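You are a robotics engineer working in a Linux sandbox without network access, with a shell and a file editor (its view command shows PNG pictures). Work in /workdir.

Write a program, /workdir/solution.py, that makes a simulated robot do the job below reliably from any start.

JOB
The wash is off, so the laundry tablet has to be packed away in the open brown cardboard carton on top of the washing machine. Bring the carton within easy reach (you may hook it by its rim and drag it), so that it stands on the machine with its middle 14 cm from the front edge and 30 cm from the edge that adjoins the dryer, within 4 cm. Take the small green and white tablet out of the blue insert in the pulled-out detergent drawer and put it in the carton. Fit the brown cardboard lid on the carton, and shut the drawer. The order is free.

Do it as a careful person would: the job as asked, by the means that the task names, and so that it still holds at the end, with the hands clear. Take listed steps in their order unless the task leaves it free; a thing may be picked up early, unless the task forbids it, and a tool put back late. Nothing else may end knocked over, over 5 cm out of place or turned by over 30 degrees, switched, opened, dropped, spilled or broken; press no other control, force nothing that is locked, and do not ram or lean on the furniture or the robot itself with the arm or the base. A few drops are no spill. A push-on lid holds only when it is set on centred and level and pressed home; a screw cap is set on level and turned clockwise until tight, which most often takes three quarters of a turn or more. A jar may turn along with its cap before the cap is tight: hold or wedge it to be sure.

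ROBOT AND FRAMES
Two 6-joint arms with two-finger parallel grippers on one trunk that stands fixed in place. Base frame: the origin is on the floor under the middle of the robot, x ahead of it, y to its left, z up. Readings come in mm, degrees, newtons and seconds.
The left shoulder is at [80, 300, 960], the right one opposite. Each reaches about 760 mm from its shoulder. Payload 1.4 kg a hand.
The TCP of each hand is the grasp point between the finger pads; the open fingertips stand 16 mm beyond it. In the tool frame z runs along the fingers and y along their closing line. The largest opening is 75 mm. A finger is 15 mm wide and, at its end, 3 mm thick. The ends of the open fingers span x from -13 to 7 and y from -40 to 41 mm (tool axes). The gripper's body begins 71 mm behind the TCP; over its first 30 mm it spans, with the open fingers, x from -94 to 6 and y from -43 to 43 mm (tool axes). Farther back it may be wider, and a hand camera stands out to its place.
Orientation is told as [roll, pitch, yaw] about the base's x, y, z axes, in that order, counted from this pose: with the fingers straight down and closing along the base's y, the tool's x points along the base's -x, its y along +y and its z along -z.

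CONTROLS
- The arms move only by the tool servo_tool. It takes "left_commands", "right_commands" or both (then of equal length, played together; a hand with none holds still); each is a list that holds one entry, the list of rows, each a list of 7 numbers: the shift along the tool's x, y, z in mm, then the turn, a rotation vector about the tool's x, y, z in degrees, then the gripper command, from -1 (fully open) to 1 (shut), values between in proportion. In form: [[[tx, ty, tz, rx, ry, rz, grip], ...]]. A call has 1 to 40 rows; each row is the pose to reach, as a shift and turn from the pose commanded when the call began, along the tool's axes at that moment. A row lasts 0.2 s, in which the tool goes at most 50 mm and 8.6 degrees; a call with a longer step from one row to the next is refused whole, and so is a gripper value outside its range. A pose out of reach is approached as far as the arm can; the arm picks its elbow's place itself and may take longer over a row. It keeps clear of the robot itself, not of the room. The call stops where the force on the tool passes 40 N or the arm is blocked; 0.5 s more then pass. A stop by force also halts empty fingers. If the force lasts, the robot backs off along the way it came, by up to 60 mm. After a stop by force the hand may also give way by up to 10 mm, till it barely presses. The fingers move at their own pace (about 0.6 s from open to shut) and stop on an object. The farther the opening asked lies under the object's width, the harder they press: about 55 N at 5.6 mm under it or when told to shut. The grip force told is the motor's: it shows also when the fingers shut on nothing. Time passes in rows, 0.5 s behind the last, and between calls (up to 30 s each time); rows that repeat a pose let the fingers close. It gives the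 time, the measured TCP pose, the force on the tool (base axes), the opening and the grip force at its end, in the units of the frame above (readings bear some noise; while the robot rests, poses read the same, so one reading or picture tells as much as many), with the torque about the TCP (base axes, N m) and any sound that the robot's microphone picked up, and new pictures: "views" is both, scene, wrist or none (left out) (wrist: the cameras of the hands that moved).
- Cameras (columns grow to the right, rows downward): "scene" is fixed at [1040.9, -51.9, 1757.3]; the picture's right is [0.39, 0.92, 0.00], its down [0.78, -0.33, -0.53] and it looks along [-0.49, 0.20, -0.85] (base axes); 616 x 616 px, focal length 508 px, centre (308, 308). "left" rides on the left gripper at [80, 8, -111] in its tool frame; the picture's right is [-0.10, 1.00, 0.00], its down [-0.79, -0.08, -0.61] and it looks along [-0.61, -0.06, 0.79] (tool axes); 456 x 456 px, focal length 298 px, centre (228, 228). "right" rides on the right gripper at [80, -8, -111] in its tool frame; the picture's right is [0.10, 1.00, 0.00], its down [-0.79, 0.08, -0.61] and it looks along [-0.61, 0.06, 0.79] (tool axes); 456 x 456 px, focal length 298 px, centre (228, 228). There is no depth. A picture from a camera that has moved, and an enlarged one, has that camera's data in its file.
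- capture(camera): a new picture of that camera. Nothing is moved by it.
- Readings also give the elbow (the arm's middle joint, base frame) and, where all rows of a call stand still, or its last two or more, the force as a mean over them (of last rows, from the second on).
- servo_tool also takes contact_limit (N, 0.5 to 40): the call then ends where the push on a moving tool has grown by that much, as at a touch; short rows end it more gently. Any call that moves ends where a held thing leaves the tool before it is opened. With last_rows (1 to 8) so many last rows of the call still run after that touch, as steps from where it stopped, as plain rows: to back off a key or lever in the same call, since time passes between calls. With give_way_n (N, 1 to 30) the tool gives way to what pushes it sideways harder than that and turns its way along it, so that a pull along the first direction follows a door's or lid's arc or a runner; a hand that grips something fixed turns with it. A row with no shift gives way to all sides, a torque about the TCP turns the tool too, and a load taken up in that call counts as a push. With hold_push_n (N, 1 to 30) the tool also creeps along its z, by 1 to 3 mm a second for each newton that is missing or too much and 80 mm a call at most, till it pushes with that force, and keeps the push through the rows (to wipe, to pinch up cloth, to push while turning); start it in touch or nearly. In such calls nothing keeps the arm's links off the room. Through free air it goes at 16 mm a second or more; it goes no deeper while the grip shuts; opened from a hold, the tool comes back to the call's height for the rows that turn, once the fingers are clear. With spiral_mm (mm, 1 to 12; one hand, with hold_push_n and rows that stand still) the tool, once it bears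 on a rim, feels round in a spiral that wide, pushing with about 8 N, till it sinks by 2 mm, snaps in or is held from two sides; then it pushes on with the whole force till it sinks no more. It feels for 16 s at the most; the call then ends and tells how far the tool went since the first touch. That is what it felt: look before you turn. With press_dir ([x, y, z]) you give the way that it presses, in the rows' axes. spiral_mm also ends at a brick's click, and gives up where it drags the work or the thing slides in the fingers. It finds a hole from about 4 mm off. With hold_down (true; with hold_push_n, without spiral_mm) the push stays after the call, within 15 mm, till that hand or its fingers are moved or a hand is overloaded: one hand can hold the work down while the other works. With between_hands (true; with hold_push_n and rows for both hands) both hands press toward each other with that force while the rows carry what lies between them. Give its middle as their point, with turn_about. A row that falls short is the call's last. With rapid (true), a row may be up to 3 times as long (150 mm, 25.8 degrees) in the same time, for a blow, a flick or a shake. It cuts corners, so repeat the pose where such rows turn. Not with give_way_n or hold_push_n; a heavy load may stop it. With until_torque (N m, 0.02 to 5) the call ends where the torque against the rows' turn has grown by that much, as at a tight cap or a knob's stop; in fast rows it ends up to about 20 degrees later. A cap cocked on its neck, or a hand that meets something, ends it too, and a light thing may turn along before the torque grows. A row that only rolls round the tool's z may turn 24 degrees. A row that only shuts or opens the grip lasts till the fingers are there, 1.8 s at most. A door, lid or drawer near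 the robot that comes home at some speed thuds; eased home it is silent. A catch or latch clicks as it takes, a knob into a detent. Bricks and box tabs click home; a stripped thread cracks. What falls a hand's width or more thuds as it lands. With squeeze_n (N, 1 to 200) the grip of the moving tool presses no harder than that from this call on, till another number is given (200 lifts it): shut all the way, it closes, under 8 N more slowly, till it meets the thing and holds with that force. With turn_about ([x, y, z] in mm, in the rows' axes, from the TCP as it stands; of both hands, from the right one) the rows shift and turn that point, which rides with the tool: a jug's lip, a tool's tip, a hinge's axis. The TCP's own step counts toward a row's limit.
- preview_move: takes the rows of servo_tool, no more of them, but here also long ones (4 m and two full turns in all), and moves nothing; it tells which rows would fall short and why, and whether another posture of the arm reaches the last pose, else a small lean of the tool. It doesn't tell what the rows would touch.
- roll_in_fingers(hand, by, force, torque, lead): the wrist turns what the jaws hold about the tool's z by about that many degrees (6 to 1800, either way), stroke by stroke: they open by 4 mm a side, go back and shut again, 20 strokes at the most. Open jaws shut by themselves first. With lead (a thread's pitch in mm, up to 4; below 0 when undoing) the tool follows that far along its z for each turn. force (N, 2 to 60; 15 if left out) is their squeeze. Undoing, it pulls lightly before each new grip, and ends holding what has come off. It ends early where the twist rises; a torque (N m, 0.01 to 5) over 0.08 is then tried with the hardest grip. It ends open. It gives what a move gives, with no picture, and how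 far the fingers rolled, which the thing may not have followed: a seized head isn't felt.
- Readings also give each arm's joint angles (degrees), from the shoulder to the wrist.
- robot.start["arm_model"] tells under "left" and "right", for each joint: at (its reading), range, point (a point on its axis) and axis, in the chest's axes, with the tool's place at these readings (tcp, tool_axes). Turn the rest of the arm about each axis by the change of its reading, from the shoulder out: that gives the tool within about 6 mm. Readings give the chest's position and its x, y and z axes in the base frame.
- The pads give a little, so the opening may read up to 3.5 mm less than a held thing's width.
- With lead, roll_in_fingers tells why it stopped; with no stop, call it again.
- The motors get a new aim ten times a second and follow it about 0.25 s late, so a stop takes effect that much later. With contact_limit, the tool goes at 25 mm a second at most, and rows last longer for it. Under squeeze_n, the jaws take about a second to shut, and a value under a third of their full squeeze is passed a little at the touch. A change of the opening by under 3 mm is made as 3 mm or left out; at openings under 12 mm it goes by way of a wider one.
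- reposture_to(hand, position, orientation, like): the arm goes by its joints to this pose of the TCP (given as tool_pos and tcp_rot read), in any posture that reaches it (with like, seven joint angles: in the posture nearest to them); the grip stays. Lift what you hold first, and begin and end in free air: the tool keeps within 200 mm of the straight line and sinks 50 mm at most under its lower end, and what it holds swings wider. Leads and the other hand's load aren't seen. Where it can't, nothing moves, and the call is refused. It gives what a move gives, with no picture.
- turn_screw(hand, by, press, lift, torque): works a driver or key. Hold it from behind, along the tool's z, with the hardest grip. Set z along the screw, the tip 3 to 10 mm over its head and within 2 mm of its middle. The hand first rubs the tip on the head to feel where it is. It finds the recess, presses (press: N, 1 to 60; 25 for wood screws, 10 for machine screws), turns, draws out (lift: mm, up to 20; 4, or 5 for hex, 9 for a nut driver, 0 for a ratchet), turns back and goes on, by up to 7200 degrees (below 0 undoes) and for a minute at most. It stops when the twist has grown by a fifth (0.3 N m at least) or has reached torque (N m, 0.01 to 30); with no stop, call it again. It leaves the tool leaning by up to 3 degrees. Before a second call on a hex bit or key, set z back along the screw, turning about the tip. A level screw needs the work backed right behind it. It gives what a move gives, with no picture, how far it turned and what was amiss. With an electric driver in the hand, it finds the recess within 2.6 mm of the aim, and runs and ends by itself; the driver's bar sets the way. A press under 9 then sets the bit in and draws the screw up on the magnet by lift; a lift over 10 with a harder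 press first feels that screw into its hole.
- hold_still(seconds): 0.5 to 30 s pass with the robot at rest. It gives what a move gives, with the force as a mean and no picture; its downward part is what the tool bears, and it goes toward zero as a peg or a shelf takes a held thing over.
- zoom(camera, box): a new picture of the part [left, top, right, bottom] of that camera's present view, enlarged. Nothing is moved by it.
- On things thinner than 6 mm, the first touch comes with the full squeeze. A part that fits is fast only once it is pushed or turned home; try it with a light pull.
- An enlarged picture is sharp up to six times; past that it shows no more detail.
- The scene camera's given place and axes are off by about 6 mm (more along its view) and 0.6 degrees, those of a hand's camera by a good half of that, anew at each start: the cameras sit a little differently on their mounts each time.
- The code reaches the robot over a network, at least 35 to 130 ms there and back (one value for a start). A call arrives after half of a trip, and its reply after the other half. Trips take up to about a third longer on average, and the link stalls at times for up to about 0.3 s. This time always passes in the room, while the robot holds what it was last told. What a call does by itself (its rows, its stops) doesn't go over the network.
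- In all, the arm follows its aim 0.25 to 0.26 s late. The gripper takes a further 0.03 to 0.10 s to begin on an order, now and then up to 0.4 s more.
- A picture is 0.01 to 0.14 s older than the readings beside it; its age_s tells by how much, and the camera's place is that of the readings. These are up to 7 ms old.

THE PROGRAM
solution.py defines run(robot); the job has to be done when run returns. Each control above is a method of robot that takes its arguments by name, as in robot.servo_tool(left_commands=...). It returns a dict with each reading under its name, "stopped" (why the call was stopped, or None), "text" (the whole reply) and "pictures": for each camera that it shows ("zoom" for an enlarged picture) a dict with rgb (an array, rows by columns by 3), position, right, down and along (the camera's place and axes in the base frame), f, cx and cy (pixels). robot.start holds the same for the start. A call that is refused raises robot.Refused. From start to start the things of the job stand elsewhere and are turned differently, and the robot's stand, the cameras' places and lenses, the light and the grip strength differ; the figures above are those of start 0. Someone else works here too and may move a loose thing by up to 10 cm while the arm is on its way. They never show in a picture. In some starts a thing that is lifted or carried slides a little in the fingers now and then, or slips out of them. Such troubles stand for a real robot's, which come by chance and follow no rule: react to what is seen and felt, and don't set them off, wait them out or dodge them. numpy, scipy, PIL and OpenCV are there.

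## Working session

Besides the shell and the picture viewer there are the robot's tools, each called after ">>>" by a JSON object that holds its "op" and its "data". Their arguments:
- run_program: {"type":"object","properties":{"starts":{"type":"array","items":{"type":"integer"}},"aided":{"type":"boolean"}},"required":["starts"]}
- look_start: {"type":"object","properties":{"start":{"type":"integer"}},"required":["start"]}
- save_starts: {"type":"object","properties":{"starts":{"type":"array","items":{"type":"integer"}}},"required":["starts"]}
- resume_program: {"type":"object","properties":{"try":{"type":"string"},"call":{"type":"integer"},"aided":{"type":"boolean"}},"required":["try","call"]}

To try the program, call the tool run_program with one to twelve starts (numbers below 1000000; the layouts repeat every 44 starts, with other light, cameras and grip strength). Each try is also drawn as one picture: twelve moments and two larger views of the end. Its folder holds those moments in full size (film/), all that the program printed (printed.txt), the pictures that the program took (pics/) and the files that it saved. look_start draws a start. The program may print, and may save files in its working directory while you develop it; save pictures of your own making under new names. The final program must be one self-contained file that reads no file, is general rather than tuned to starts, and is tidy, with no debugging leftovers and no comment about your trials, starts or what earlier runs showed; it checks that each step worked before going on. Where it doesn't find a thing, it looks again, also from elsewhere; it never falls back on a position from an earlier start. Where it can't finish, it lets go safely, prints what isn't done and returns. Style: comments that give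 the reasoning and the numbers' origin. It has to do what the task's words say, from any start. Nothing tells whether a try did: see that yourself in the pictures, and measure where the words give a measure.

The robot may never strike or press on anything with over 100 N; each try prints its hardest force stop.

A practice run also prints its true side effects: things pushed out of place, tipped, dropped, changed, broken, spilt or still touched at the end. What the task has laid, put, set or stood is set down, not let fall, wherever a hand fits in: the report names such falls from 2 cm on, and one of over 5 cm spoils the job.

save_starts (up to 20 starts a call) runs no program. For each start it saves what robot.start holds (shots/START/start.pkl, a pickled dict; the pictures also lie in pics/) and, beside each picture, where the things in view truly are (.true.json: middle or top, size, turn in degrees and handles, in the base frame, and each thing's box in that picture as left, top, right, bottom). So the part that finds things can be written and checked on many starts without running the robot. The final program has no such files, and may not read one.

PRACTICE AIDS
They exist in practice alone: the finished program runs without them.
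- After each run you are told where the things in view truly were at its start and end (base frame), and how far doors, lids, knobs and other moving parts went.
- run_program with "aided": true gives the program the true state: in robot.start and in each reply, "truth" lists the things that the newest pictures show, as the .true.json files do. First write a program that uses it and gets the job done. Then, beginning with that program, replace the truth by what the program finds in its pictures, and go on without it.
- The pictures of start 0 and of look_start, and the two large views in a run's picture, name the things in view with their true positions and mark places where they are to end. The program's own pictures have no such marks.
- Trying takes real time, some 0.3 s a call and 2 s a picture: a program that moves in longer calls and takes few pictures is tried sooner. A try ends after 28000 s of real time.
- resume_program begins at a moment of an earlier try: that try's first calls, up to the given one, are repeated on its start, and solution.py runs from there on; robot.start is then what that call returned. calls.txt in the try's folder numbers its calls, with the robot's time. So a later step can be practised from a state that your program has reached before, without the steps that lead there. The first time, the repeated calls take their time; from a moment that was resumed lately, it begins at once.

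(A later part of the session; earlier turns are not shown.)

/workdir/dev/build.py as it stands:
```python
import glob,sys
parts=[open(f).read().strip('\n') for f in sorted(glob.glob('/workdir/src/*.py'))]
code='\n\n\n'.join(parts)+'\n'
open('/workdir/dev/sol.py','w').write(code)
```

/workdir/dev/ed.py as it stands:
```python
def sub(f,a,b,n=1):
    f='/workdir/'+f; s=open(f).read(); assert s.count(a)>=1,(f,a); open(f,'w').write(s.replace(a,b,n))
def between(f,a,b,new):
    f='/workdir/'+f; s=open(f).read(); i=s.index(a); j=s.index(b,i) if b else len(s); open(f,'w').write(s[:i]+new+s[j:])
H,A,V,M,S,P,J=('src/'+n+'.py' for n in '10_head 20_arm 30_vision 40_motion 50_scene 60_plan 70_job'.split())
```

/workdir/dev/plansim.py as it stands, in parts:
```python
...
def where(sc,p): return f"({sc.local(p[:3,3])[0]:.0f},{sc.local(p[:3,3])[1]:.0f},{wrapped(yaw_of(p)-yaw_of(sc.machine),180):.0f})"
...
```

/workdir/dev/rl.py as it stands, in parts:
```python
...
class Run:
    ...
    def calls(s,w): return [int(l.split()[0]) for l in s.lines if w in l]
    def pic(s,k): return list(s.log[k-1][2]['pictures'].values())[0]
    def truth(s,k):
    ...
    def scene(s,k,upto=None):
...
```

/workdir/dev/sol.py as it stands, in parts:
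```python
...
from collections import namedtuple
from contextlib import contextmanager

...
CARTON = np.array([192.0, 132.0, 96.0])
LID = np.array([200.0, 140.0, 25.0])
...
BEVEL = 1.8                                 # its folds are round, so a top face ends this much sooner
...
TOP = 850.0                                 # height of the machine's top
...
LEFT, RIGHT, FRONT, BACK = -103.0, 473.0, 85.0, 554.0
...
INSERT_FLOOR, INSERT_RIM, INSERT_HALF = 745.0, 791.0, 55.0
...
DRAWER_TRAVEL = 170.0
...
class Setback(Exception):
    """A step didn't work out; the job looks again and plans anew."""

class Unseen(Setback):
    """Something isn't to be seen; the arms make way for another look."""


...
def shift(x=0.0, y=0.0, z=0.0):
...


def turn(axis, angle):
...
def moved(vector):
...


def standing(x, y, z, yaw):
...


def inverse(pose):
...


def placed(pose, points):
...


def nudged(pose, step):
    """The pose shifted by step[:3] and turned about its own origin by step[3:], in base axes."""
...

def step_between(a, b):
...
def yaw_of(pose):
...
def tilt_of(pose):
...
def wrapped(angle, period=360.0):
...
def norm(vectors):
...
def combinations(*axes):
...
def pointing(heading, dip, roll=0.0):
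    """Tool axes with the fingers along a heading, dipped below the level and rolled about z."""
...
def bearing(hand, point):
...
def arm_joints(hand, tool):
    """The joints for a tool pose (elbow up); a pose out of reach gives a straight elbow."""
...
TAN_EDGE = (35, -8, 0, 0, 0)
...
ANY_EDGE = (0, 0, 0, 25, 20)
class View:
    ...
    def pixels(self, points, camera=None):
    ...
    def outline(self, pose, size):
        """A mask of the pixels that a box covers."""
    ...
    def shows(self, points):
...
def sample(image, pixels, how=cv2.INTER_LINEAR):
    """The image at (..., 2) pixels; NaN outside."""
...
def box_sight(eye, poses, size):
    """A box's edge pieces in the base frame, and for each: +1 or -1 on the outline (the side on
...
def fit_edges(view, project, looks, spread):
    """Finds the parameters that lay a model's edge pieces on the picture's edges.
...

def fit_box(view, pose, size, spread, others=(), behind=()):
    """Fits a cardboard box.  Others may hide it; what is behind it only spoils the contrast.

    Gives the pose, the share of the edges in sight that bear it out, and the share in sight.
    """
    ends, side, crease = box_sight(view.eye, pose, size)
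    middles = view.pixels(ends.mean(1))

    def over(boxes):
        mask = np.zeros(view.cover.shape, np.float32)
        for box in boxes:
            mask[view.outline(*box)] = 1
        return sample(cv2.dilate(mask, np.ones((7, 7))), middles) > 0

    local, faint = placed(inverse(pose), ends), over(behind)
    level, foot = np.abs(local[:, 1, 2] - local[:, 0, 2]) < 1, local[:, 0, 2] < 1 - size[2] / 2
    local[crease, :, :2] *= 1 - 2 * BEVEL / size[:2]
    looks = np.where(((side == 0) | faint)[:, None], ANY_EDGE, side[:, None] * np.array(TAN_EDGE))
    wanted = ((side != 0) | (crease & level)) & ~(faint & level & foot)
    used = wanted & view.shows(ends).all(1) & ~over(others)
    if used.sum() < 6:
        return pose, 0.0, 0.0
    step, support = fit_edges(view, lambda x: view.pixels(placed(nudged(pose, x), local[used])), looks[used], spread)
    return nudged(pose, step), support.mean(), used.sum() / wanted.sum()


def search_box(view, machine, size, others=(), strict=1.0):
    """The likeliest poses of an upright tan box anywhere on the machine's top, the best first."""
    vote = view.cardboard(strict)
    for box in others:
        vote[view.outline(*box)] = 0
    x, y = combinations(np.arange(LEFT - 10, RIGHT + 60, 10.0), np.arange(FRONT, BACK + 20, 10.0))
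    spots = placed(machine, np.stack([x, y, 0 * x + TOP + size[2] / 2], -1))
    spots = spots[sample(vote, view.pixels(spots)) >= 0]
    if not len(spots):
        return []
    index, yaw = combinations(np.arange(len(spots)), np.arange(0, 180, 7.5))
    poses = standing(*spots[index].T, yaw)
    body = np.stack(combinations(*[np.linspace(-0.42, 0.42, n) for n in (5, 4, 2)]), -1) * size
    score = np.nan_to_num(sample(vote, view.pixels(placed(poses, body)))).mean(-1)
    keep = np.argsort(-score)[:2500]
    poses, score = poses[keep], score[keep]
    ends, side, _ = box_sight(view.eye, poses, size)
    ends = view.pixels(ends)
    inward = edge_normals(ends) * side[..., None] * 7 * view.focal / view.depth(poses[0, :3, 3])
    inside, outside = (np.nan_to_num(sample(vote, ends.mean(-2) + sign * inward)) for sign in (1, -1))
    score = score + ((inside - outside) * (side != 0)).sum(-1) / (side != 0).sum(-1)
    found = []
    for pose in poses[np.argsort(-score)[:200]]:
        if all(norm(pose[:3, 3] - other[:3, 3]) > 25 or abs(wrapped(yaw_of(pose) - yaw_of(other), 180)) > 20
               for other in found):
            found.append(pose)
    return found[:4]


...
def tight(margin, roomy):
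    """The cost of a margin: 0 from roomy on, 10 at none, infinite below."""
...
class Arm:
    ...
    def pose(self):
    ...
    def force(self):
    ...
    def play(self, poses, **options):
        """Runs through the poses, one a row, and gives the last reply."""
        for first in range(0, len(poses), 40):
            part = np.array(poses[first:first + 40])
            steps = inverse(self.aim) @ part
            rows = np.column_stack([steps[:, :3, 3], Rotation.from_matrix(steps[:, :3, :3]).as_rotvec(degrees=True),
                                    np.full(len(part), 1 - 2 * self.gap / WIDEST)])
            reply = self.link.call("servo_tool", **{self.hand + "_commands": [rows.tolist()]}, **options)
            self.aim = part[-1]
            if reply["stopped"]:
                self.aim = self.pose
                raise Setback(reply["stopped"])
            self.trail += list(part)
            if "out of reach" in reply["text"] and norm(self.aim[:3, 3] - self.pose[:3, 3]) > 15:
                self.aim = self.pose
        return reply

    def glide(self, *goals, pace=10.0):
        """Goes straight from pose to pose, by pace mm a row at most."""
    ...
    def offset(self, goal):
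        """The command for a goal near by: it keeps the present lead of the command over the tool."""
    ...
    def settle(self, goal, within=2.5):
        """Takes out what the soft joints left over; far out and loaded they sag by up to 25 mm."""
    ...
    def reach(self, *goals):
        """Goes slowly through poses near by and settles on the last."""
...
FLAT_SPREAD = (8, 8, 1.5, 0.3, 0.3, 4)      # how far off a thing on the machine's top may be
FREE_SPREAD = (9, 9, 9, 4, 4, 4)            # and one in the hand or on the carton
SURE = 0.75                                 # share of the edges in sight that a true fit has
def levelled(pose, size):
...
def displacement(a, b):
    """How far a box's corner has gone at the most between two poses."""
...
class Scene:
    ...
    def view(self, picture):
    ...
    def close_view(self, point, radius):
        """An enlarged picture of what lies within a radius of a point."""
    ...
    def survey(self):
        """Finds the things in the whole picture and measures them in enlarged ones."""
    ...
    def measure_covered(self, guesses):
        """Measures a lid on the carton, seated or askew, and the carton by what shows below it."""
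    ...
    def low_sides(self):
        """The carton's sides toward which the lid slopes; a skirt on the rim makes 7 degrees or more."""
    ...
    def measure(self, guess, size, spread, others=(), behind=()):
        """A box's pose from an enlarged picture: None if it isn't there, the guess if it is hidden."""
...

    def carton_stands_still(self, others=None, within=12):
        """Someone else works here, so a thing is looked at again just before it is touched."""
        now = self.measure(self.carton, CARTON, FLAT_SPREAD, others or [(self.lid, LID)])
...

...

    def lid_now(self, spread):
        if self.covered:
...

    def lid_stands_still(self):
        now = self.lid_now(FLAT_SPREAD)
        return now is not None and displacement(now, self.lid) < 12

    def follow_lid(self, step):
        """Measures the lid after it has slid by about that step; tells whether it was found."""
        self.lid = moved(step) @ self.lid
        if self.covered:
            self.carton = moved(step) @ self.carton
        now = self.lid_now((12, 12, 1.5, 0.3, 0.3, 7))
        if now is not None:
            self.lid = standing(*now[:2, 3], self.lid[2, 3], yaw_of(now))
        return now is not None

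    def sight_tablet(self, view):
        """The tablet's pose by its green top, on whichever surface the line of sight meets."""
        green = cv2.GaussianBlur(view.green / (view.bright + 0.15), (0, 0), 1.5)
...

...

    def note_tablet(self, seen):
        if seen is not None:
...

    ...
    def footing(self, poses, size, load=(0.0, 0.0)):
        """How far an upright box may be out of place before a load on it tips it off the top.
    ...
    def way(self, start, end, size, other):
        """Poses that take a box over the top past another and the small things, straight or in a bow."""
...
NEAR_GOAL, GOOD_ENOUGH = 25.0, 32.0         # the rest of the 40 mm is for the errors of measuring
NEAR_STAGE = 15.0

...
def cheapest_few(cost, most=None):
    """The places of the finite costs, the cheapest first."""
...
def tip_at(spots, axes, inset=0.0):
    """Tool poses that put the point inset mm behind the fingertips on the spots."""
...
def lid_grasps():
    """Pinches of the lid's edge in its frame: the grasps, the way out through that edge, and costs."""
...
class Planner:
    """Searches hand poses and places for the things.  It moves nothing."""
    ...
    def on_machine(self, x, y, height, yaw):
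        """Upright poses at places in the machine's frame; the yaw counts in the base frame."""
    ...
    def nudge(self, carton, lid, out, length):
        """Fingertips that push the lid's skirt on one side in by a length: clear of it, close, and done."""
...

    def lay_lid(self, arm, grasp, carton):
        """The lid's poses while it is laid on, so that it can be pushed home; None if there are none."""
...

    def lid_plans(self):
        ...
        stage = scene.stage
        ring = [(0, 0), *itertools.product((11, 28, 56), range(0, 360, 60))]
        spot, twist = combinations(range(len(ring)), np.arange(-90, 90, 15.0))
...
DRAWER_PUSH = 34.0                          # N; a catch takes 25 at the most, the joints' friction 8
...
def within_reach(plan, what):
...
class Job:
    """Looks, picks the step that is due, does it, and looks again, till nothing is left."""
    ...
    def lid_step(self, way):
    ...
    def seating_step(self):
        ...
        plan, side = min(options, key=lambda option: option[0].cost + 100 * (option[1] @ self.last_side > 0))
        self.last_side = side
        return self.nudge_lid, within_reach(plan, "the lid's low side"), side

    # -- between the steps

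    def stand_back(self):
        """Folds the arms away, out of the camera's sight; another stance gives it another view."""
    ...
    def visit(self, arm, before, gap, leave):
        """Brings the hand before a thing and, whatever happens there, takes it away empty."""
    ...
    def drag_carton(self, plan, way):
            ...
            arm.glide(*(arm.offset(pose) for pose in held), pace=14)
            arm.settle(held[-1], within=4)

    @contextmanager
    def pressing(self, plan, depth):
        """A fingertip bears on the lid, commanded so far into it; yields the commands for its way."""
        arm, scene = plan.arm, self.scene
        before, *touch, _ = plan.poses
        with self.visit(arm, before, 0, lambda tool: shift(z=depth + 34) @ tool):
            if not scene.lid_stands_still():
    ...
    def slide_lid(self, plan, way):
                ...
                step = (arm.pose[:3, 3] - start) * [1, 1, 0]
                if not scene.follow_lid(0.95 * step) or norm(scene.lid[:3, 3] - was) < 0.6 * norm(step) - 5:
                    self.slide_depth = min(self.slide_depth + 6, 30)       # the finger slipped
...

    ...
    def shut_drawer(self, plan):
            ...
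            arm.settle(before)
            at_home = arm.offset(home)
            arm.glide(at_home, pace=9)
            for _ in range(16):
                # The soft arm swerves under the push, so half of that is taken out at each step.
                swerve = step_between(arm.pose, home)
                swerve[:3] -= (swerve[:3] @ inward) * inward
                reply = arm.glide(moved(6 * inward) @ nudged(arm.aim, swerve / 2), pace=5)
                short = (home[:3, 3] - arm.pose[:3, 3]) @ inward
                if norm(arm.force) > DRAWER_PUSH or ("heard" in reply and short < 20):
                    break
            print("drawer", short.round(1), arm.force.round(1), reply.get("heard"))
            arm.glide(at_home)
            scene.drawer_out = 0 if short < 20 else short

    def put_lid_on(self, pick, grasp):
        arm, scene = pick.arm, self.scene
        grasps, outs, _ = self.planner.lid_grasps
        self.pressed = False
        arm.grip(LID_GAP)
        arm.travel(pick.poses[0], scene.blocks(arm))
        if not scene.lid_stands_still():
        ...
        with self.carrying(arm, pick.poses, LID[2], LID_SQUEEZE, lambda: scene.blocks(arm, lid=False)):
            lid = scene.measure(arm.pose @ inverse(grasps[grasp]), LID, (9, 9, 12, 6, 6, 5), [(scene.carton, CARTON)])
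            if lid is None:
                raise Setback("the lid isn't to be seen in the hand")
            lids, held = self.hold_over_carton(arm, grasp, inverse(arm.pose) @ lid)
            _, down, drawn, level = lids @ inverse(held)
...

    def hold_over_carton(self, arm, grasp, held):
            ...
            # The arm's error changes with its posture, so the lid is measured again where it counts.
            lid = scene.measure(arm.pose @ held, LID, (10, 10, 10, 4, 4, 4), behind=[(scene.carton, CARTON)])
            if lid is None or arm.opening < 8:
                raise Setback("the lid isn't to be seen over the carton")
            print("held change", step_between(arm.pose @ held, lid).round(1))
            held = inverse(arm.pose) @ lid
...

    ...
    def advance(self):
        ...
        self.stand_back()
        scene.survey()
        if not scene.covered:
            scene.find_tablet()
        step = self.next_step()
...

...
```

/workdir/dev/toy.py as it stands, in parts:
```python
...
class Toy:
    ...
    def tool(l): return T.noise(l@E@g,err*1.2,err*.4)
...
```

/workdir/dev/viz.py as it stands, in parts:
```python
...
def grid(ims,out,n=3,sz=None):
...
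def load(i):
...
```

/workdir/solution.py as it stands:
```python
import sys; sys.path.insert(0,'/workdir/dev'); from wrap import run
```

```bash
cd /workdir/dev; cat > t10.py <<'EOF'
from rl import *
import os
R=Run(sys.argv[1])
st=pickle.load(open(R.d+'/states.pkl','rb'))
ks=R.calls('hold_over_carton.measure'); k0=R.calls('put_lid_on.measure')[-1]; k=ks[-1]
sc=R.scene(k0)
tt=R.log[k0-2][2]['time_s']
key=max((q for q in st if q[0]<tt),key=lambda q:q[0]); a,b,c=pickle.loads(st[key]); sc.__dict__.update(a)
hand='left' if 'left_commands' in R.log[k0-2][1] else 'right'
arm=sc.arms[hand]; pl=Planner(sc,sc.arms)
def at(k):
    sc.link.readings=next(r for n,_,r in R.log[:k][::-1] if n=='servo_tool'); sc.link.robot.n=k-1
def rel(p): 
    q=inverse(sc.carton)@p; return np.append(q[:3,3],wrapped(yaw_of(q),180)).round(1), q[:2,2].round(2)
def tr(k):
    t=R.truth(k)['keepsake box lid']; return rel(standing(*t['centre'],t['yaw']))[0], t['tilt']
at(k0)
g=np.argmin([norm(step_between(sc.lid@G,arm.pose)*[1,1,.2,3,3,3]) for G in pl.lid_grasps[0]])
print('grasp',pl.lid_grasps[0][g][:3,3],pl.lid_grasps[1][g])
lid=sc.measure(arm.pose@inverse(pl.lid_grasps[0][g]),LID,(9,9,12,6,6,5),[(sc.carton,CARTON)])
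print('in hand',rel(lid),tr(k0)); held=inverse(arm.pose)@lid
at(k); print('predicted',rel(arm.pose@held))
lid=sc.measure(arm.pose@held,LID,(10,10,10,4,4,4),behind=[(sc.carton,CARTON)]); print('measured',rel(lid),tr(k)); held=inverse(arm.pose)@lid
for L in pl.lay_lid(arm,g,sc.carton): print('plan',rel(L))
for kk in range(k+1,k+7):
    if R.log[kk-1][0]=='servo_tool': at(kk); print(kk,R.lines[kk-1].split()[1],'by reading',rel(arm.pose@held),'truth',tr(kk))
EOF
for r in 018_start9 018_start0 018_start2 018_start27; do echo $r; OMP_NUM_THREADS=1 python3 t10.py $r; done
```

```text
018_start9
grasp [60.2 67.  -0. ] [0. 1. 0.]
in hand (array([277.2,  -1.9, -42.1,   9.8]), array([ 0.04, -0.17])) (array([240.9,  11.3, -19. ,  11.4]), 12)
predicted (array([-13.3,  27.9, 104.8,   0.1]), array([-0.14,  0.1 ]))
measured (array([-28.7,  42.2, 104. ,  -0.4]), array([-0.12,  0.11])) (array([-50. ,  52.7, 118. ,   2.4]), 11)
plan (array([-14. ,  29.2, 103.5,   0. ]), array([-0.14,  0.1 ]))
plan (array([-14. ,  29.2,  60.5,   0. ]), array([-0.14,  0.1 ]))
plan (array([ 7.9, 29.2, 63.1,  0. ]), array([-0.13,  0.1 ]))
plan (array([22. , 29.2, 43.1,  0. ]), array([-0. ,  0.1]))
278 put_lid_on.reach.glide.play by reading (array([-15.2,  31.2,  84.4,  -0.1]), array([-0.14,  0.1 ])) truth (array([-40.9,  44.1,  96. ,   2.4]), 12)
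279 put_lid_on.glide.play by reading (array([16.3, 29.7, 46.9, -0.8]), array([0.01, 0.11])) truth (array([-6.7, 42.8, 61. ,  1.4]), 5)
280 put_lid_on.grip.play by reading (array([16.2, 30.4, 45. , -0.8]), array([0.01, 0.11])) truth (array([-7.7, 45.7, 55. ,  2.4]), 15)
281 put_lid_on.glide.play by reading (array([23.1, 76.7, 27.6, -0.3]), array([0. , 0.1])) truth (array([-7.7, 45.7, 55. ,  2.4]), 15)
282 stand_back.travel.play by reading (array([203.6, 648.6,  33.1,  19.4]), array([-0.33,  0.94])) truth (array([-7.7, 45.7, 55. ,  2.4]), 15)
018_start0
grasp [-97.1   -0.78  -0.  ] [-1.  0.  0.]
in hand (array([-89.3, 151.7, -17.9,   3.4]), array([0.19, 0.01])) (array([-89.4, 150.7, -16. ,   3.5]), 11)
predicted (array([-30.5,  12. , 105.7,  -0.2]), array([-0.06,  0.21]))
measured (array([-30.6,  11.7, 104.2,   0.2]), array([-0.05,  0.19])) (array([-30.8,  14.2, 104. ,   0.5]), 12)
plan (array([-30.2,  13.2, 103.5,   0. ]), array([-0.06,  0.21]))
plan (array([-30.2,  13.2,  60.5,   0. ]), array([-0.06,  0.21]))
plan (array([-30.5,  -8.4,  64.4,   0. ]), array([-0.06,  0.2 ]))
plan (array([-29.5, -22. ,  43.6,   0. ]), array([-0.06, -0.  ]))
118 put_lid_on.reach.glide.play by reading (array([-30.3,  12.2,  88.3,  -0.1]), array([-0.06,  0.21])) truth (array([-29.8,  15.2,  88. ,  -0.5]), 14)
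119 put_lid_on.reach.settle.glide.play by reading (array([-30.2,  12.7,  84.7,  -0. ]), array([-0.06,  0.21])) truth (array([-29.8,  15.2,  85. ,  -0.5]), 14)
120 put_lid_on.glide.play by reading (array([-24.4, -11.8,  53.3,   1.4]), array([-0.08,  0.01])) truth (array([-22.2,  -6.6,  54. ,   1.5]), 5)
121 put_lid_on.grip.play by reading (array([-26.4, -16.2,  49.8,   0.6]), array([-0.07,  0.01])) truth (array([-22.2,  -6.6,  48. ,   1.5]), 7)
122 put_lid_on.glide.play by reading (array([-76.6, -21.3,  26.6,  -0.1]), array([-0.06, -0.02])) truth (array([-22.2,  -6.6,  48. ,   1.5]), 7)
018_start2
grasp [86.78 67.1  -0.  ] [0. 1. 0.]
in hand (array([229.5, 159.3,   8.8,  -0. ]), array([ 0.07, -0.05])) (array([225.2, 156.7,  14. ,   0.4]), 5)
predicted (array([ 13.6,  28.6, 100. ,   0.1]), array([0.13, 0.09]))
measured (array([  6. ,  24.9, 104. ,   0.6]), array([0.13, 0.06])) (array([ 10.1,  28.7, 104. ,   0.4]), 9)
plan (array([ 14. ,  29.2, 103.5,   0. ]), array([0.14, 0.1 ]))
plan (array([14. , 29.2, 60.5,  0. ]), array([0.14, 0.1 ]))
plan (array([-7.9, 29.2, 63.1,  0. ]), array([0.13, 0.1 ]))
plan (array([-22. ,  29.2,  43.1,   0. ]), array([-0. ,  0.1]))
99 put_lid_on.reach.glide.play by reading (array([12.3, 29.1, 91.3,  0.3]), array([0.15, 0.1 ])) truth (array([14.6, 33.8, 92. ,  0.4]), 12)
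100 put_lid_on.reach.settle.glide.play by reading (array([14.3, 28.6, 86.1,  0.3]), array([0.14, 0.1 ])) truth (array([16.5, 33.3, 86. ,  0.4]), 11)
101 put_lid_on.glide.play by reading (array([-9.6, 24.8, 54.6,  1.4]), array([0.02, 0.13])) truth (array([-1.5, 27.6, 55. ,  2.4]), 9)
102 put_lid_on.grip.play by reading (array([-16. ,  26.7,  46.6,   0.5]), array([0.01, 0.11])) truth (array([-2.5, 27.9, 47. ,  2.4]), 12)
103 put_lid_on.glide.play by reading (array([-19.8,  76.9,  26.2,  -0.3]), array([-0.01,  0.09])) truth (array([-2.5, 27.9, 47. ,  2.4]), 12)
018_start27
grasp [-86.  67.  -0.] [0. 1. 0.]
in hand (array([-34.4, 215. ,   0.2, -37.4]), array([-0.06, -0.1 ])) (array([-37.7, 214.7,   4. , -36.8]), 7)
predicted (array([ 13.6,  28.7, 105.1,   0. ]), array([0.14, 0.1 ]))
measured (array([ 18.2,  22.1, 106.5,   0.4]), array([0.14, 0.09])) (array([ 16.8,  23.2, 109. ,   0.2]), 11)
plan (array([ 14. ,  29.2, 103.5,   0. ]), array([0.14, 0.1 ]))
plan (array([14. , 29.2, 60.5,  0. ]), array([0.14, 0.1 ]))
plan (array([-7.9, 29.2, 63.1,  0. ]), array([0.13, 0.1 ]))
plan (array([-22. ,  29.2,  43.1,   0. ]), array([0. , 0.1]))
105 put_lid_on.reach.glide.play by reading (array([16.9, 25.2, 84.4,  0.2]), array([0.14, 0.1 ])) truth (array([18. , 25.7, 87. ,  0.2]), 11)
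106 put_lid_on.reach.settle.glide.play by reading (array([14.7, 29. , 82.3,  0.2]), array([0.14, 0.09])) truth (array([15.8, 29.2, 84. ,  0.2]), 10)
107 put_lid_on.glide.play by reading (array([-16.1,  30.6,  50.7,   1.1]), array([-0.01,  0.11])) truth (array([-12.6,  32.5,  53. ,   2.2]), 6)
108 put_lid_on.grip.play by reading (array([-14.9,  30.5,  51.4,   1.3]), array([-0.01,  0.11])) truth (array([-12.6,  32.5,  46. ,   2.2]), 12)
109 put_lid_on.glide.play by reading (array([-24.7,  77.9,  38.6,  -0.5]), array([-0.01,  0.1 ])) truth (array([-12.6,  32.5,  46. ,   2.2]), 12)
```

```bash
cd /workdir/dev; cat >> t10.py <<'EOF'
ims=[]
for kk,guess in ((k0,None),(k,None)):
    at(kk); g0=arm.pose@inverse(pl.lid_grasps[0][g]) if kk==k0 else arm.pose@held0
    lid=sc.measure(g0,LID,(9,9,12,6,6,5),[(sc.carton,CARTON)]) if kk==k0 else sc.measure(g0,LID,(10,10,10,4,4,4),behind=[(sc.carton,CARTON)])
    held0=inverse(arm.pose)@lid
    v=sc.view(R.pic(kk)); im=R.pic(kk)['rgb'].copy(); im[v.cover<1e5]=im[v.cover<1e5]*0.7+[0,0,60]
    for P,col in ((g0,(0,200,0)),(lid,(255,0,0))):
        e,s,c=box_sight(v.eye,P,LID)
        for p in v.pixels(e[(s!=0)|c]): cv2.line(im,np.int32(p[0]*16),np.int32(p[1]*16),col,1,cv2.LINE_AA,4)
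    ims.append(im)
viz.grid(ims,'/tmp/p.png',n=2)
EOF
OMP_NUM_THREADS=1 python3 t10.py 018_start9 >/dev/null
```

```text
(no output)
```

View /tmp/p.png

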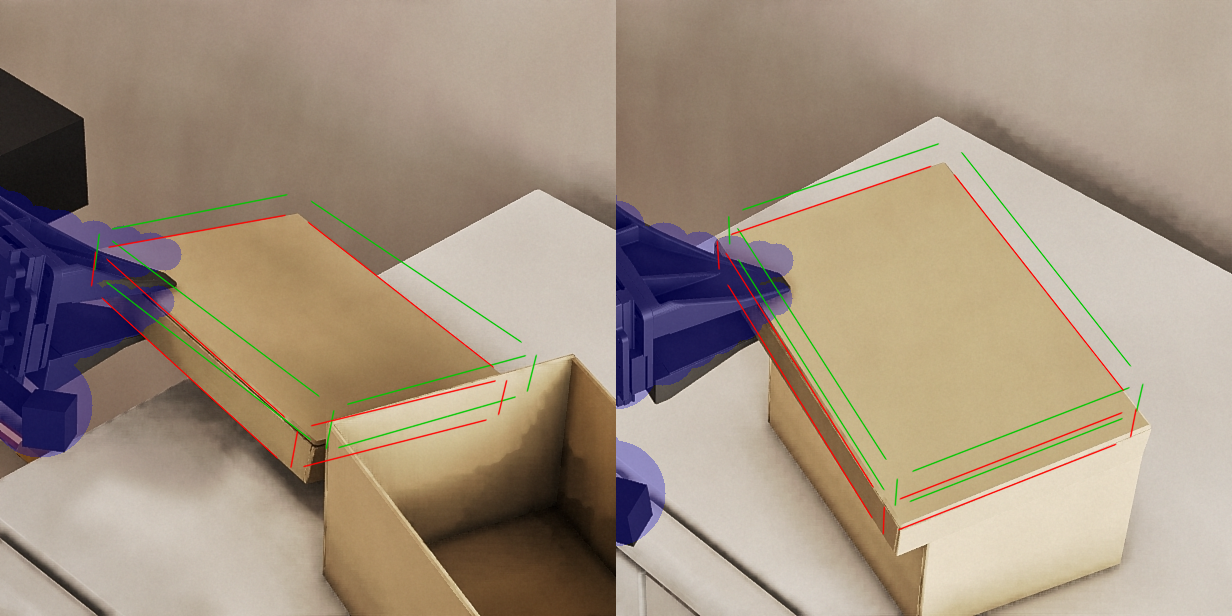

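```bash
cd /workdir/dev; cat exp.py | head -40; cat > exp.py <<'EOF'
import wrap, sol
from sol import *
def work(job):
    sc=job.scene; job.stand_back(); sc.survey(); job.next_step_log=None
    def show(w):
        sc.measure_covered([sc.carton]); T=job.link.robot.T
        print(w,(inverse(sc.carton)@sc.lid)[:3,3].round(),round(tilt_of(sc.lid),1),'truth',T['lid']['centre'],T['lid']['tilt'],T['carton']['centre'])
    show('start'); low=sc.low_sides()[0]
    lid=sc.lid@turn('z',180*(sc.lid[:3,0]@sc.carton[:3,0]<0))
    spot=placed(lid,[-low*(LID/2-14)+[0,0,12.5]])[0]
    arm=job.arms['left']; touch=tip_at(spot,pointing(bearing('left',spot),65))
    print(arm_joints('left',touch).round())
    with job.visit(arm,shift(z=30)@touch,0,lambda t:shift(z=70)@t):
        arm.reach(shift(z=14)@touch); c=arm.offset(touch)
        for d in (10,20,30,40):
            arm.glide(shift(z=-d)@c,pace=6); show((d,arm.force.round(),(arm.pose[:3,3]-touch[:3,3]).round()))
            if sc.seated: break
    show('end')
def run(robot):
    sol.Job.work=work; wrap.run(robot)
EOF
echo "import sys; sys.path.insert(0,'/workdir/dev'); from exp import run" > ../solution.py
```

```text
import wrap
from wrap import *
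def work(job):
    sc=job.scene; P=job.link.robot
    def C(): return np.array(P.T['lid']['centre'][:2])
    for push,roll,way in ((8,None,-35),(14,None,-35),(8,None,35),(8,0,-35),(8,90,-35)):
        job.stand_back(); sc.survey()
        seat=sc.carton@SEAT; arm=job.arms['left']; d=seat[:3,3]-arm_base('left'); d[2]=0; d/=norm(d)
        plan=job.planner.slide(np.array([seat,moved(way*d/2)@seat,moved(way*d)@seat])); before,*touch,_=plan.poses
        if roll is not None:
            spots=[(t@shift(z=TIP))[:3,3] for t in touch]; touch=[tip_at(s,pointing(bearing('left',spots[0]),45,roll)) for s in spots]; before=shift(z=30)@touch[0]
        arm.grip(0); arm.travel(before,sc.blocks(arm)); arm.reach(shift(z=14)@touch[0]); c0=C()
        cmd=[arm.offset(t) for t in touch]; arm.glide(cmd[0])
        down=list(arm.aim[:3,:3].T@[0,0,-1.]); p0=arm.pose
        r=arm.play([arm.aim]*20,hold_push_n=push,press_dir=down); print([l for l in r['text'].split('\n') if not l.startswith(('left_','right_','chest','time'))])
        print('pressed',step_between(p0,arm.pose).round(1),arm.force,'carton',C()-c0); p0=arm.pose; c0=C()
        r=arm.play([moved(way*d*i/8)@arm.aim for i in range(1,9)],hold_push_n=push,press_dir=down); print([l for l in r['text'].split('\n') if not l.startswith(('left_','right_','chest','time'))])
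        sc.wide_view(); print(push,roll,way,'slid',step_between(p0,arm.pose).round(1),arm.force,'carton',C()-c0)
        arm.glide(shift(z=90)@arm.aim); print('lead',step_between(arm.pose,arm.aim).round(1)); arm.aim=shift(z=5)@arm.pose
Job.work=work
run=wrap.run
```

>>> {"op": "resume_program", "data": {"try": "018_start9", "call": 296, "aided": true}}

```text
start 9: the program crashed; ended at 474 s after 10 calls; force stops 2, the hardest at 40 N; side effects: none; picture: runs/019_start9/film.png
truly, at the start (base frame, mm): keepsake box middle [769.0, 377.0, 898.0], turned -8.0 degrees; laundry tablet middle [504.0, 42.0, 754.0], turned -90.0 degrees; keepsake box lid middle [476.0, 352.0, 862.0], turned 175.0 degrees; washing machine detergent drawer middle [504.0, 17.0, 763.0], slid to 170.0 (shut 0.0, open 170.0); detergent insert middle [504.0, 42.0, 766.0], turned 0.0 degrees; washing machine programme dial middle [682.0, 119.0, 779.0], turned to 0.0 degrees (shut 0.0, open 300.0)
truly, at the end (base frame, mm): keepsake box middle [684.0, 297.0, 898.0], turned -21.0 degrees; keepsake box lid middle [690.0, 297.0, 947.0], turned 159.0 degrees; washing machine detergent drawer middle [504.0, 187.0, 763.0], slid to -0.0 (shut 0.0, open 170.0); detergent insert middle [504.0, 218.0, 766.0], turned -1.0 degrees; washing machine programme dial middle [682.0, 119.0, 779.0], turned to 0.0 degrees (shut 0.0, open 300.0); laundry soap bar middle [910.0, 206.0, 864.0], turned -90.0 degrees; washing machine start key middle [877.0, 127.0, 775.0], slid to -0.0 (shut 0.0, open 2.0)
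truly, parts that move: washing machine detergent drawer slides from 0 (shut) to 170 (open) mm: 170 at the start, -0 to 170 on the way, -0 at the end; washing machine programme dial turns from 0 (shut) to 300 (open) degrees: 0 at the start, 0 to 0 on the way, 0 at the end; washing machine start key slides from 0 (shut) to 2 (open) mm: -0 at the start, -0 to -0 on the way, -0 at the end; washing machine power key slides from 0 (shut) to 2 (open) mm: -0 at the start, -0 to -0 on the way, -0 at the end; washing machine door turns from 0 (shut) to 125 (open) degrees: 0 at the start, 0 to 0 on the way, 0 at the end
state 0.8 /workdir/runs/018_start9/states.pkl (461.9, 266.8, 302.7, 1092.1, 302.6, -293.5, 1012.5)
start [-6. -0. 49.] 6.6 truth [690.0, 297.0, 947.0] 7 [684.0, 297.0, 898.0]
[ 3. 61. 14. 80. -0.  0.]
Traceback (most recent call last):
  File "/workdir/dev/exp.py", line 20, in run
    sol.Job.work=work; wrap.run(robot)
                       ~~~~~~~~^^^^^^^
  File "/workdir/dev/wrap.py", line 61, in run
    try: job.work()
         ~~~~~~~~^^
  File "/workdir/dev/exp.py", line 14, in work
    arm.reach(shift(z=14)@touch); c=arm.offset(touch)
    ~~~~~~~~~^^^^^^^^^^^^^^^^^^^
  File "/workdir/dev/sol.py", line 719, in reach
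    self.settle(goals[-1])
    ~~~~~~~~~~~^^^^^^^^^^^
  File "/workdir/dev/sol.py", line 714, in settle
    raise Setback("something holds the hand back")
sol.Setback: something holds the hand back
```

```bash
cd /workdir/dev; sed -i "s/spot),65))/spot),48))/" exp.py
```

```text
(no output)
```

>>> {"op": "resume_program", "data": {"try": "018_start9", "call": 296, "aided": true}}

```text
start 9: the program ran to its end; ended at 480 s after 17 calls; force stops 0; side effects: none; picture: runs/020_start9/film.png
truly, at the start (base frame, mm): keepsake box middle [769.0, 377.0, 898.0], turned -8.0 degrees; laundry tablet middle [504.0, 42.0, 754.0], turned -90.0 degrees; keepsake box lid middle [476.0, 352.0, 862.0], turned 175.0 degrees; washing machine detergent drawer middle [504.0, 17.0, 763.0], slid to 170.0 (shut 0.0, open 170.0); detergent insert middle [504.0, 42.0, 766.0], turned 0.0 degrees; washing machine programme dial middle [682.0, 119.0, 779.0], turned to 0.0 degrees (shut 0.0, open 300.0)
truly, at the end (base frame, mm): keepsake box middle [684.0, 297.0, 898.0], turned -21.0 degrees; keepsake box lid middle [690.0, 296.0, 947.0], turned 159.0 degrees; washing machine detergent drawer middle [504.0, 187.0, 763.0], slid to -0.0 (shut 0.0, open 170.0); washing machine programme dial middle [682.0, 119.0, 779.0], turned to 0.0 degrees (shut 0.0, open 300.0); laundry soap bar middle [910.0, 206.0, 864.0], turned -90.0 degrees; washing machine start key middle [877.0, 127.0, 775.0], slid to -0.0 (shut 0.0, open 2.0); washing machine power key middle [932.0, 127.0, 775.0], slid to -0.0 (shut 0.0, open 2.0)
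truly, parts that move: washing machine detergent drawer slides from 0 (shut) to 170 (open) mm: 170 at the start, -0 to 170 on the way, -0 at the end; washing machine programme dial turns from 0 (shut) to 300 (open) degrees: 0 at the start, 0 to 0 on the way, 0 at the end; washing machine start key slides from 0 (shut) to 2 (open) mm: -0 at the start, -0 to -0 on the way, -0 at the end; washing machine power key slides from 0 (shut) to 2 (open) mm: -0 at the start, -0 to -0 on the way, -0 at the end
state 0.8 /workdir/runs/018_start9/states.pkl (461.9, 266.8, 302.7, 1092.1, 302.6, -293.5, 1012.5)
start [-5. -2. 47.] 7.4 truth [690.0, 297.0, 947.0] 7 [684.0, 297.0, 898.0]
[ 3. 33. 70. 36. -0.  0.]
(10, array([6., 0., 5.]), array([18.,  1., 12.])) [-7. -1. 48.] 6.6 truth [690.0, 296.0, 947.0] 7 [684.0, 297.0, 898.0]
(20, array([6., 1., 6.]), array([24.,  1., 11.])) [-4. -3. 45.] 7.7 truth [690.0, 296.0, 947.0] 7 [684.0, 297.0, 898.0]
(30, array([1., 0., 6.]), array([30.,  2.,  9.])) [-4. -3. 45.] 7.7 truth [690.0, 296.0, 947.0] 7 [684.0, 297.0, 898.0]
(40, array([5., 0., 8.]), array([34.,  1.,  8.])) [-4. -3. 45.] 7.7 truth [690.0, 296.0, 947.0] 7 [684.0, 297.0, 898.0]
end [-6. -1. 47.] 6.9 truth [690.0, 296.0, 947.0] 7 [684.0, 297.0, 898.0]
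```

```bash
cd /workdir/dev; cat > t11.py <<'EOF'
from rl import *
ims=[]
for name in ('018_start0','018_start5','018_start27'):
    R=Run(name); ks=R.calls('survey.wide_view')
    for k in (ks[0],ks[-1]):
        sc=R.scene(k); v=sc.view(R.pic(k)); im=R.pic(k)['rgb']
        out=170 if k==ks[0] else 0
        c=v.pixels(placed(sc.machine,[[0,85-out,790]])[0]).astype(int)
        f=6; crop=cv2.getRectSubPix(im,(120,120),tuple(map(float,c))); ims.append(crop)
viz.grid(ims[0::2]+ims[1::2],'/tmp/p.png',n=3,sz=420)
EOF
OMP_NUM_THREADS=1 python3 t11.py
```

```text
(no output)
```

View /tmp/p.png

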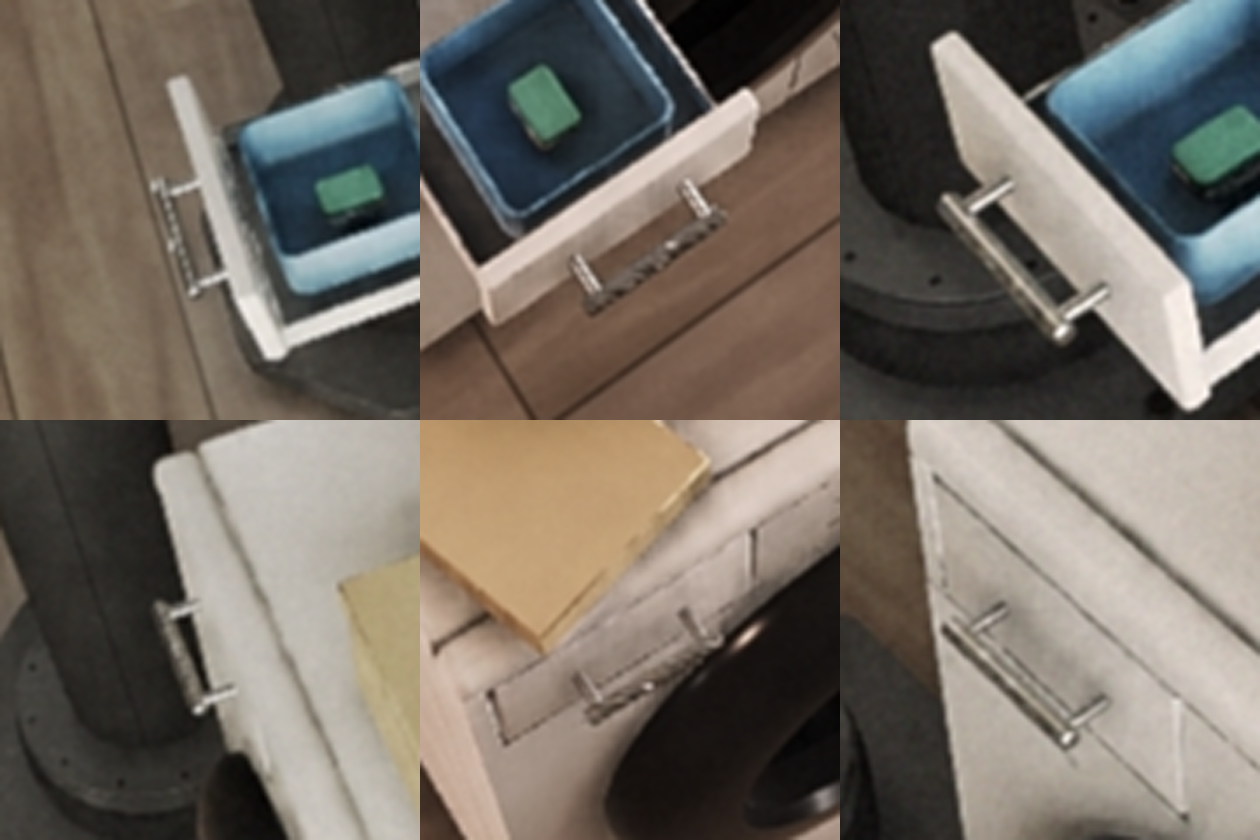

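```bash
cd /workdir/dev; echo "import sys; sys.path.insert(0,'/workdir/dev'); from wrap import run" > ../solution.py; cat > e1.py <<'EOF'
from ed import *
# drawer
sub(H,'''class Unseen(Setback):''','''class Stopped(Setback):
    """A move was cut short by a force, or by the loss of what was held."""


class Unseen(Setback):''')
sub(H,"from contextlib import contextmanager","from contextlib import contextmanager, suppress")
sub(M,'raise Setback(reply["stopped"])','raise Stopped(reply["stopped"])')
between(J,"            at_home = arm.offset(home)\n","    def put_lid_on(",'''            at_home = arm.offset(home)
            # Fingers that point along the runners are stiff, so the robot's own force stop may come first.
            with suppress(Stopped):
                reply = arm.glide(moved(-22 * inward) @ at_home, pace=9)
                for _ in range(22):
                    short = (home[:3, 3] - arm.pose[:3, 3]) @ inward
                    if norm(arm.force) > DRAWER_PUSH or ("heard" in reply and short < 20):
                        break
                    # The soft arm swerves under the push, so half of that is taken out at each step.
                    swerve = step_between(arm.pose, home)
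                    swerve[:3] -= (swerve[:3] @ inward) * inward
                    step = 3 if norm(arm.force) > 24 else 6
                    reply = arm.glide(moved(step * inward) @ nudged(arm.aim, swerve / 2), pace=4)
            short = (home[:3, 3] - arm.pose[:3, 3]) @ inward
            print("drawer", short.round(1), arm.force.round(1))
            arm.glide(moved(-max(short + 10, 0) * inward) @ at_home)
            # The readings may be 15 mm off, and after a stop the hand gives way by 10.
            scene.drawer_out = 0 if short < 28 else short

''')
sub(S,'''    def note_tablet(self, seen):''','''    def check_drawer(self):
        """A drawer whose blue insert still shows isn't shut."""
        y = np.arange(-INSERT_HALF, FRONT, 5.0)
        spots = placed(self.machine, np.stack([0 * y, y, 0 * y + INSERT_RIM], -1))
        blue = sample(cv2.GaussianBlur(self.overview.blue, (0, 0), 1.5), self.overview.pixels(spots)) > 0.09
        if blue.sum() > 2:
            self.drawer_out = max(self.drawer_out, DRAWER_TRAVEL - INSERT_HALF - y[blue].min())

    def note_tablet(self, seen):''')
sub(J,'''        scene.survey()
        if not scene.covered:''','''        scene.survey()
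        scene.check_drawer()
        if not scene.covered:''')
# drag
sub(J,'''            arm.settle(held[-1], within=4)
''','''            arm.settle(held[-1], within=4)
            # The closing fingers have shifted the carton by the arm's error, so the camera sees it home.
            for _ in range(2):
                now = scene.measure(way[-1], CARTON, SLID_SPREAD, [(scene.lid, LID)])
                if now is None or not 5 < displacement(now, way[-1]) < 60:
                    break
                arm.reach(way[-1] @ inverse(levelled(now, CARTON)) @ arm.pose)
''')
sub(S,'''FREE_SPREAD = (9, 9, 9, 4, 4, 4)            # and one in the hand or on the carton''','''SLID_SPREAD = (12, 12, 1.5, 0.3, 0.3, 7)    # one that has just been slid
FREE_SPREAD = (9, 9, 9, 4, 4, 4)            # one on the carton
HELD_SPREAD = (8, 8, 8, 6, 6, 4)            # and one in the hand, about its grasp''')
sub(S,"self.lid_now((12, 12, 1.5, 0.3, 0.3, 7))","self.lid_now(SLID_SPREAD)")
sub(P,"NEAR_STAGE = 15.0","NEAR_STAGE = 17.0")
sub(P,"itertools.product((11, 28, 56)","itertools.product((10, 28, 56)")
# held lid
between(V,"def fit_box(","def search_box(",'''def fit_box(view, guess, size, spread, others=(), behind=(), seen=None, pivot=(0, 0, 0)):
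    """Fits a cardboard box.  Others may hide it; what is behind it only spoils the contrast.

    The spread counts about a pivot in the box's frame, and the edges in sight are those of the
    pose seen.  Gives the pose, the share of these that bear it out, and the share in sight.
    """
    seen = guess if seen is None else seen
    ends, side, crease = box_sight(view.eye, seen, size)
    middles = view.pixels(ends.mean(1))

    def over(boxes):
        mask = np.zeros(view.cover.shape, np.float32)
        for box in boxes:
            mask[view.outline(*box)] = 1
        return sample(cv2.dilate(mask, np.ones((7, 7))), middles) > 0

    local, faint = placed(inverse(seen), ends), over(behind)
    level, foot = np.abs(local[:, 1, 2] - local[:, 0, 2]) < 1, local[:, 0, 2] < 1 - size[2] / 2
    local[crease, :, :2] *= 1 - 2 * BEVEL / size[:2]
    looks = np.where(((side == 0) | faint)[:, None], ANY_EDGE, side[:, None] * np.array(TAN_EDGE))
    wanted = ((side != 0) | (crease & level)) & ~(faint & level & foot)
    used = wanted & view.shows(ends).all(1) & ~over(others)
    if used.sum() < 6:
        return guess, 0.0, 0.0
    frame, local = guess @ moved(pivot), local[used] - pivot
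    step, support = fit_edges(view, lambda x: view.pixels(placed(nudged(frame, x), local)), looks[used], spread)
    return nudged(frame, step) @ inverse(moved(pivot)), support.mean(), used.sum() / wanted.sum()


''')
sub(S,'''    def carton_stands_still(''','''    def measure_held(self, tool, held, others=(), behind=()):
        """The lid in a hand that holds it about so.  Its skirt's foot and top edge are easily mixed
        up, so the fit starts from several heights and is run again with the edges that then show."""
        guess, pivot = tool @ held, inverse(held)[:3, 3]
        view, fits = self.close_view(guess[:3, 3], 165), []
        for start in shift(z=np.array([0, -12, 12])) @ guess:
            seen = fit_box(view, start, LID, HELD_SPREAD, others, behind, pivot=pivot)[0]
            pose, support, _ = fit_box(view, start, LID, HELD_SPREAD, others, behind, seen, pivot)
            # Of fits that are borne out alike, the one that the fingers agree with is taken.
            fits.append((support - norm(placed(pose, [pivot])[0] - tool[:3, 3]) / 300, support, pose))
        _, support, pose = max(fits, key=lambda fit: fit[0])
        if support < SURE - 0.05:
            raise Setback("the lid isn't to be seen in the hand")
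        return pose

    def carton_stands_still(''')
sub(J,'''            lid = scene.measure(arm.pose @ inverse(grasps[grasp]), LID, (9, 9, 12, 6, 6, 5), [(scene.carton, CARTON)])
            if lid is None:
                raise Setback("the lid isn't to be seen in the hand")
''','''            lid = scene.measure_held(arm.pose, inverse(grasps[grasp]), others=[(scene.carton, CARTON)])
''')
sub(J,'''            lid = scene.measure(arm.pose @ held, LID, (10, 10, 10, 4, 4, 4), behind=[(scene.carton, CARTON)])
            if lid is None or arm.opening < 8:
                raise Setback("the lid isn't to be seen over the carton")
''','''            lid = scene.measure_held(arm.pose, held, behind=[(scene.carton, CARTON)])
''')
EOF
python3 e1.py && python3 build.py
cat > t12.py <<'EOF'
"held-lid measurement on all logged runs"
from rl import *
import os
rng=np.random.default_rng(0)
for d in sorted(glob.glob('/workdir/runs/0[1-9]*/log.pkl')):
    name=d.split('/')[-2]
    if name<sys.argv[1]: continue
    try: R=Run(name); st=pickle.load(open(R.d+'/states.pkl','rb'))
    except Exception: continue
    k0s=R.calls('put_lid_on.measure'); ks=R.calls('hold_over_carton.measure')
    if not k0s or not ks or not R.calls('locate.wide'): continue
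    k0=k0s[0]; k=ks[0]; sc=R.scene(k0); tt=R.log[k0-2][2]['time_s']
    key=max((q for q in st if q[0]<tt),key=lambda q:q[0]); a,b,c=pickle.loads(st[key]); sc.__dict__.update(a)
    hand='left' if 'left_commands' in R.log[k0-2][1] else 'right'; arm=sc.arms[hand]; G=lid_grasps()[0]
    def at(k): sc.link.readings=next(r for n,_,r in R.log[:k][::-1] if n=='servo_tool'); sc.link.robot.n=k-1
    def er(p,k): t=R.truth(k)['keepsake box lid']; return np.append(p[:3,3]-t['centre'],[wrapped(yaw_of(p)-t['yaw'],180),tilt_of(p)-t['tilt']]).round()
    at(k0); g=np.argmin([norm(step_between(sc.lid@x,arm.pose)*[1,1,.2,3,3,3]) for x in G])
    out=[]
    for n in range(3):
        at(k0); h=inverse(G[g]); h=inverse(arm.pose)@nudged(arm.pose,(n>0)*rng.normal(size=6)*[5,5,5,2,2,2])@h
        try:
            l1=sc.measure_held(arm.pose,h,others=[(sc.carton,CARTON)]); h=inverse(arm.pose)@l1
            at(k); l2=sc.measure_held(arm.pose,h,behind=[(sc.carton,CARTON)]); out.append(f"{er(l1,k0)} {er(l2,k)}")
        except Setback as e: out.append('lost')
    print(name,' | '.join(out),flush=True)
EOF
OMP_NUM_THREADS=1 python3 t12.py 010
```

```text
018_start0 [-1. -0. -1. -0.  0.] [ 2.  0. -0. -0. -1.] | [-0. -0. -1. -0.  0.] [ 2.  0. -0. -0. -1.] | [-2.  0. -3. -0.  0.] [ 2.  0. -1. -0. -1.]
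018_start2 [-3.  3. -5. -0.  0.] [ 4. -2. -1. -0. -1.] | [-3.  3. -5. -0.  0.] [ 4. -2. -1. -0. -1.] | [-3.  3. -5. -0.  0.] [ 4. -2. -1. -0. -1.]
018_start27 [-3.  1. -3. -1. -0.] [-1.  1. -3.  0. -1.] | [-3.  1. -3. -1. -0.] [-1.  1. -3.  0. -1.] | [-3.  1. -3. -1. -0.] [-1.  1. -3.  0. -1.]
018_start9 [-5.  7. -7.  1. -0.] [ 1.  0. -1. -0.  0.] | [-2.  4. -3.  0.  0.] [ 1. -0. -1. -0.  0.] | [ 0.  3. -3.  1.  0.] [ 1.  1. -1. -0.  0.]
```

```bash
cd /workdir/dev; cat > e1.py <<'EOF'
from ed import *
sub(P,'''    def lay_lid(self, arm, grasp, carton):''','''    def seating_way(self, sides):
        """A way for the lid, still askew and taking the carton along, to where a low side can be reached."""
        scene = self.scene
        x, y = combinations(np.arange(-20, 280, 30.0), np.arange(160, 470, 30.0))
        places = self.on_machine(x, y, TOP + CARTON[2] / 2, yaw_of(scene.carton))
        on_carton, steps = inverse(scene.carton) @ scene.lid, (inverse(scene.carton) @ places)[:, :3, 3]
        # Moved toward a low side, the lid would slide off.
        cost = (norm(steps) / 20 + tight(scene.footing(places, CARTON) - 45, 20)
                + tight(0.3 * norm(steps) - (steps @ np.transpose(sides)).max(-1), 1))
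        for i in cheapest_few(cost):
            cost[i] += min(self.nudge(places[i], places[i] @ on_carton, side, 20).cost for side in sides)
        ways = (scene.way(scene.carton, places[i], CARTON, None) for i in cheapest_few(cost))
        return next((way @ on_carton for way in ways if way is not None), None)

    def lay_lid(self, arm, grasp, carton):''')
sub(J,'''        self.last_side = side
        return self.nudge_lid, within_reach(plan, "the lid's low side"), side
''','''        self.last_side = side
        step = (self.nudge_lid, plan, side) if plan.cost < np.inf else self.lid_step(self.planner.seating_way(sides))
        if not step:
            raise Setback("neither hand can reach the lid's low side")
        return step
''')
between(S,"    def lid_now(","    def sight_tablet(",'''    def lid_stands_still(self):
        carton = [(self.carton, CARTON)]
        now = self.measure(self.lid, LID, FLAT_SPREAD, *(((), carton) if self.covered else (carton, ())))
        return now is not None and displacement(now, self.lid) < 12

    def follow_lid(self, step):
        """Measures the lid after a finger has slid by that step on it; tells whether it was found."""
        if self.covered:
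            return self.measure_covered([moved(share * step) @ self.carton for share in (0.7, 1, 0.3)])
        self.lid = moved(0.95 * step) @ self.lid
        now = self.measure(self.lid, LID, SLID_SPREAD, [(self.carton, CARTON)])
        if now is not None:
            self.lid = levelled(now, LID)
        return now is not None

''')
sub(J,"scene.follow_lid(0.95 * step)","scene.follow_lid(step)")
EOF
python3 e1.py && python3 build.py
```

```text
(no output)
```

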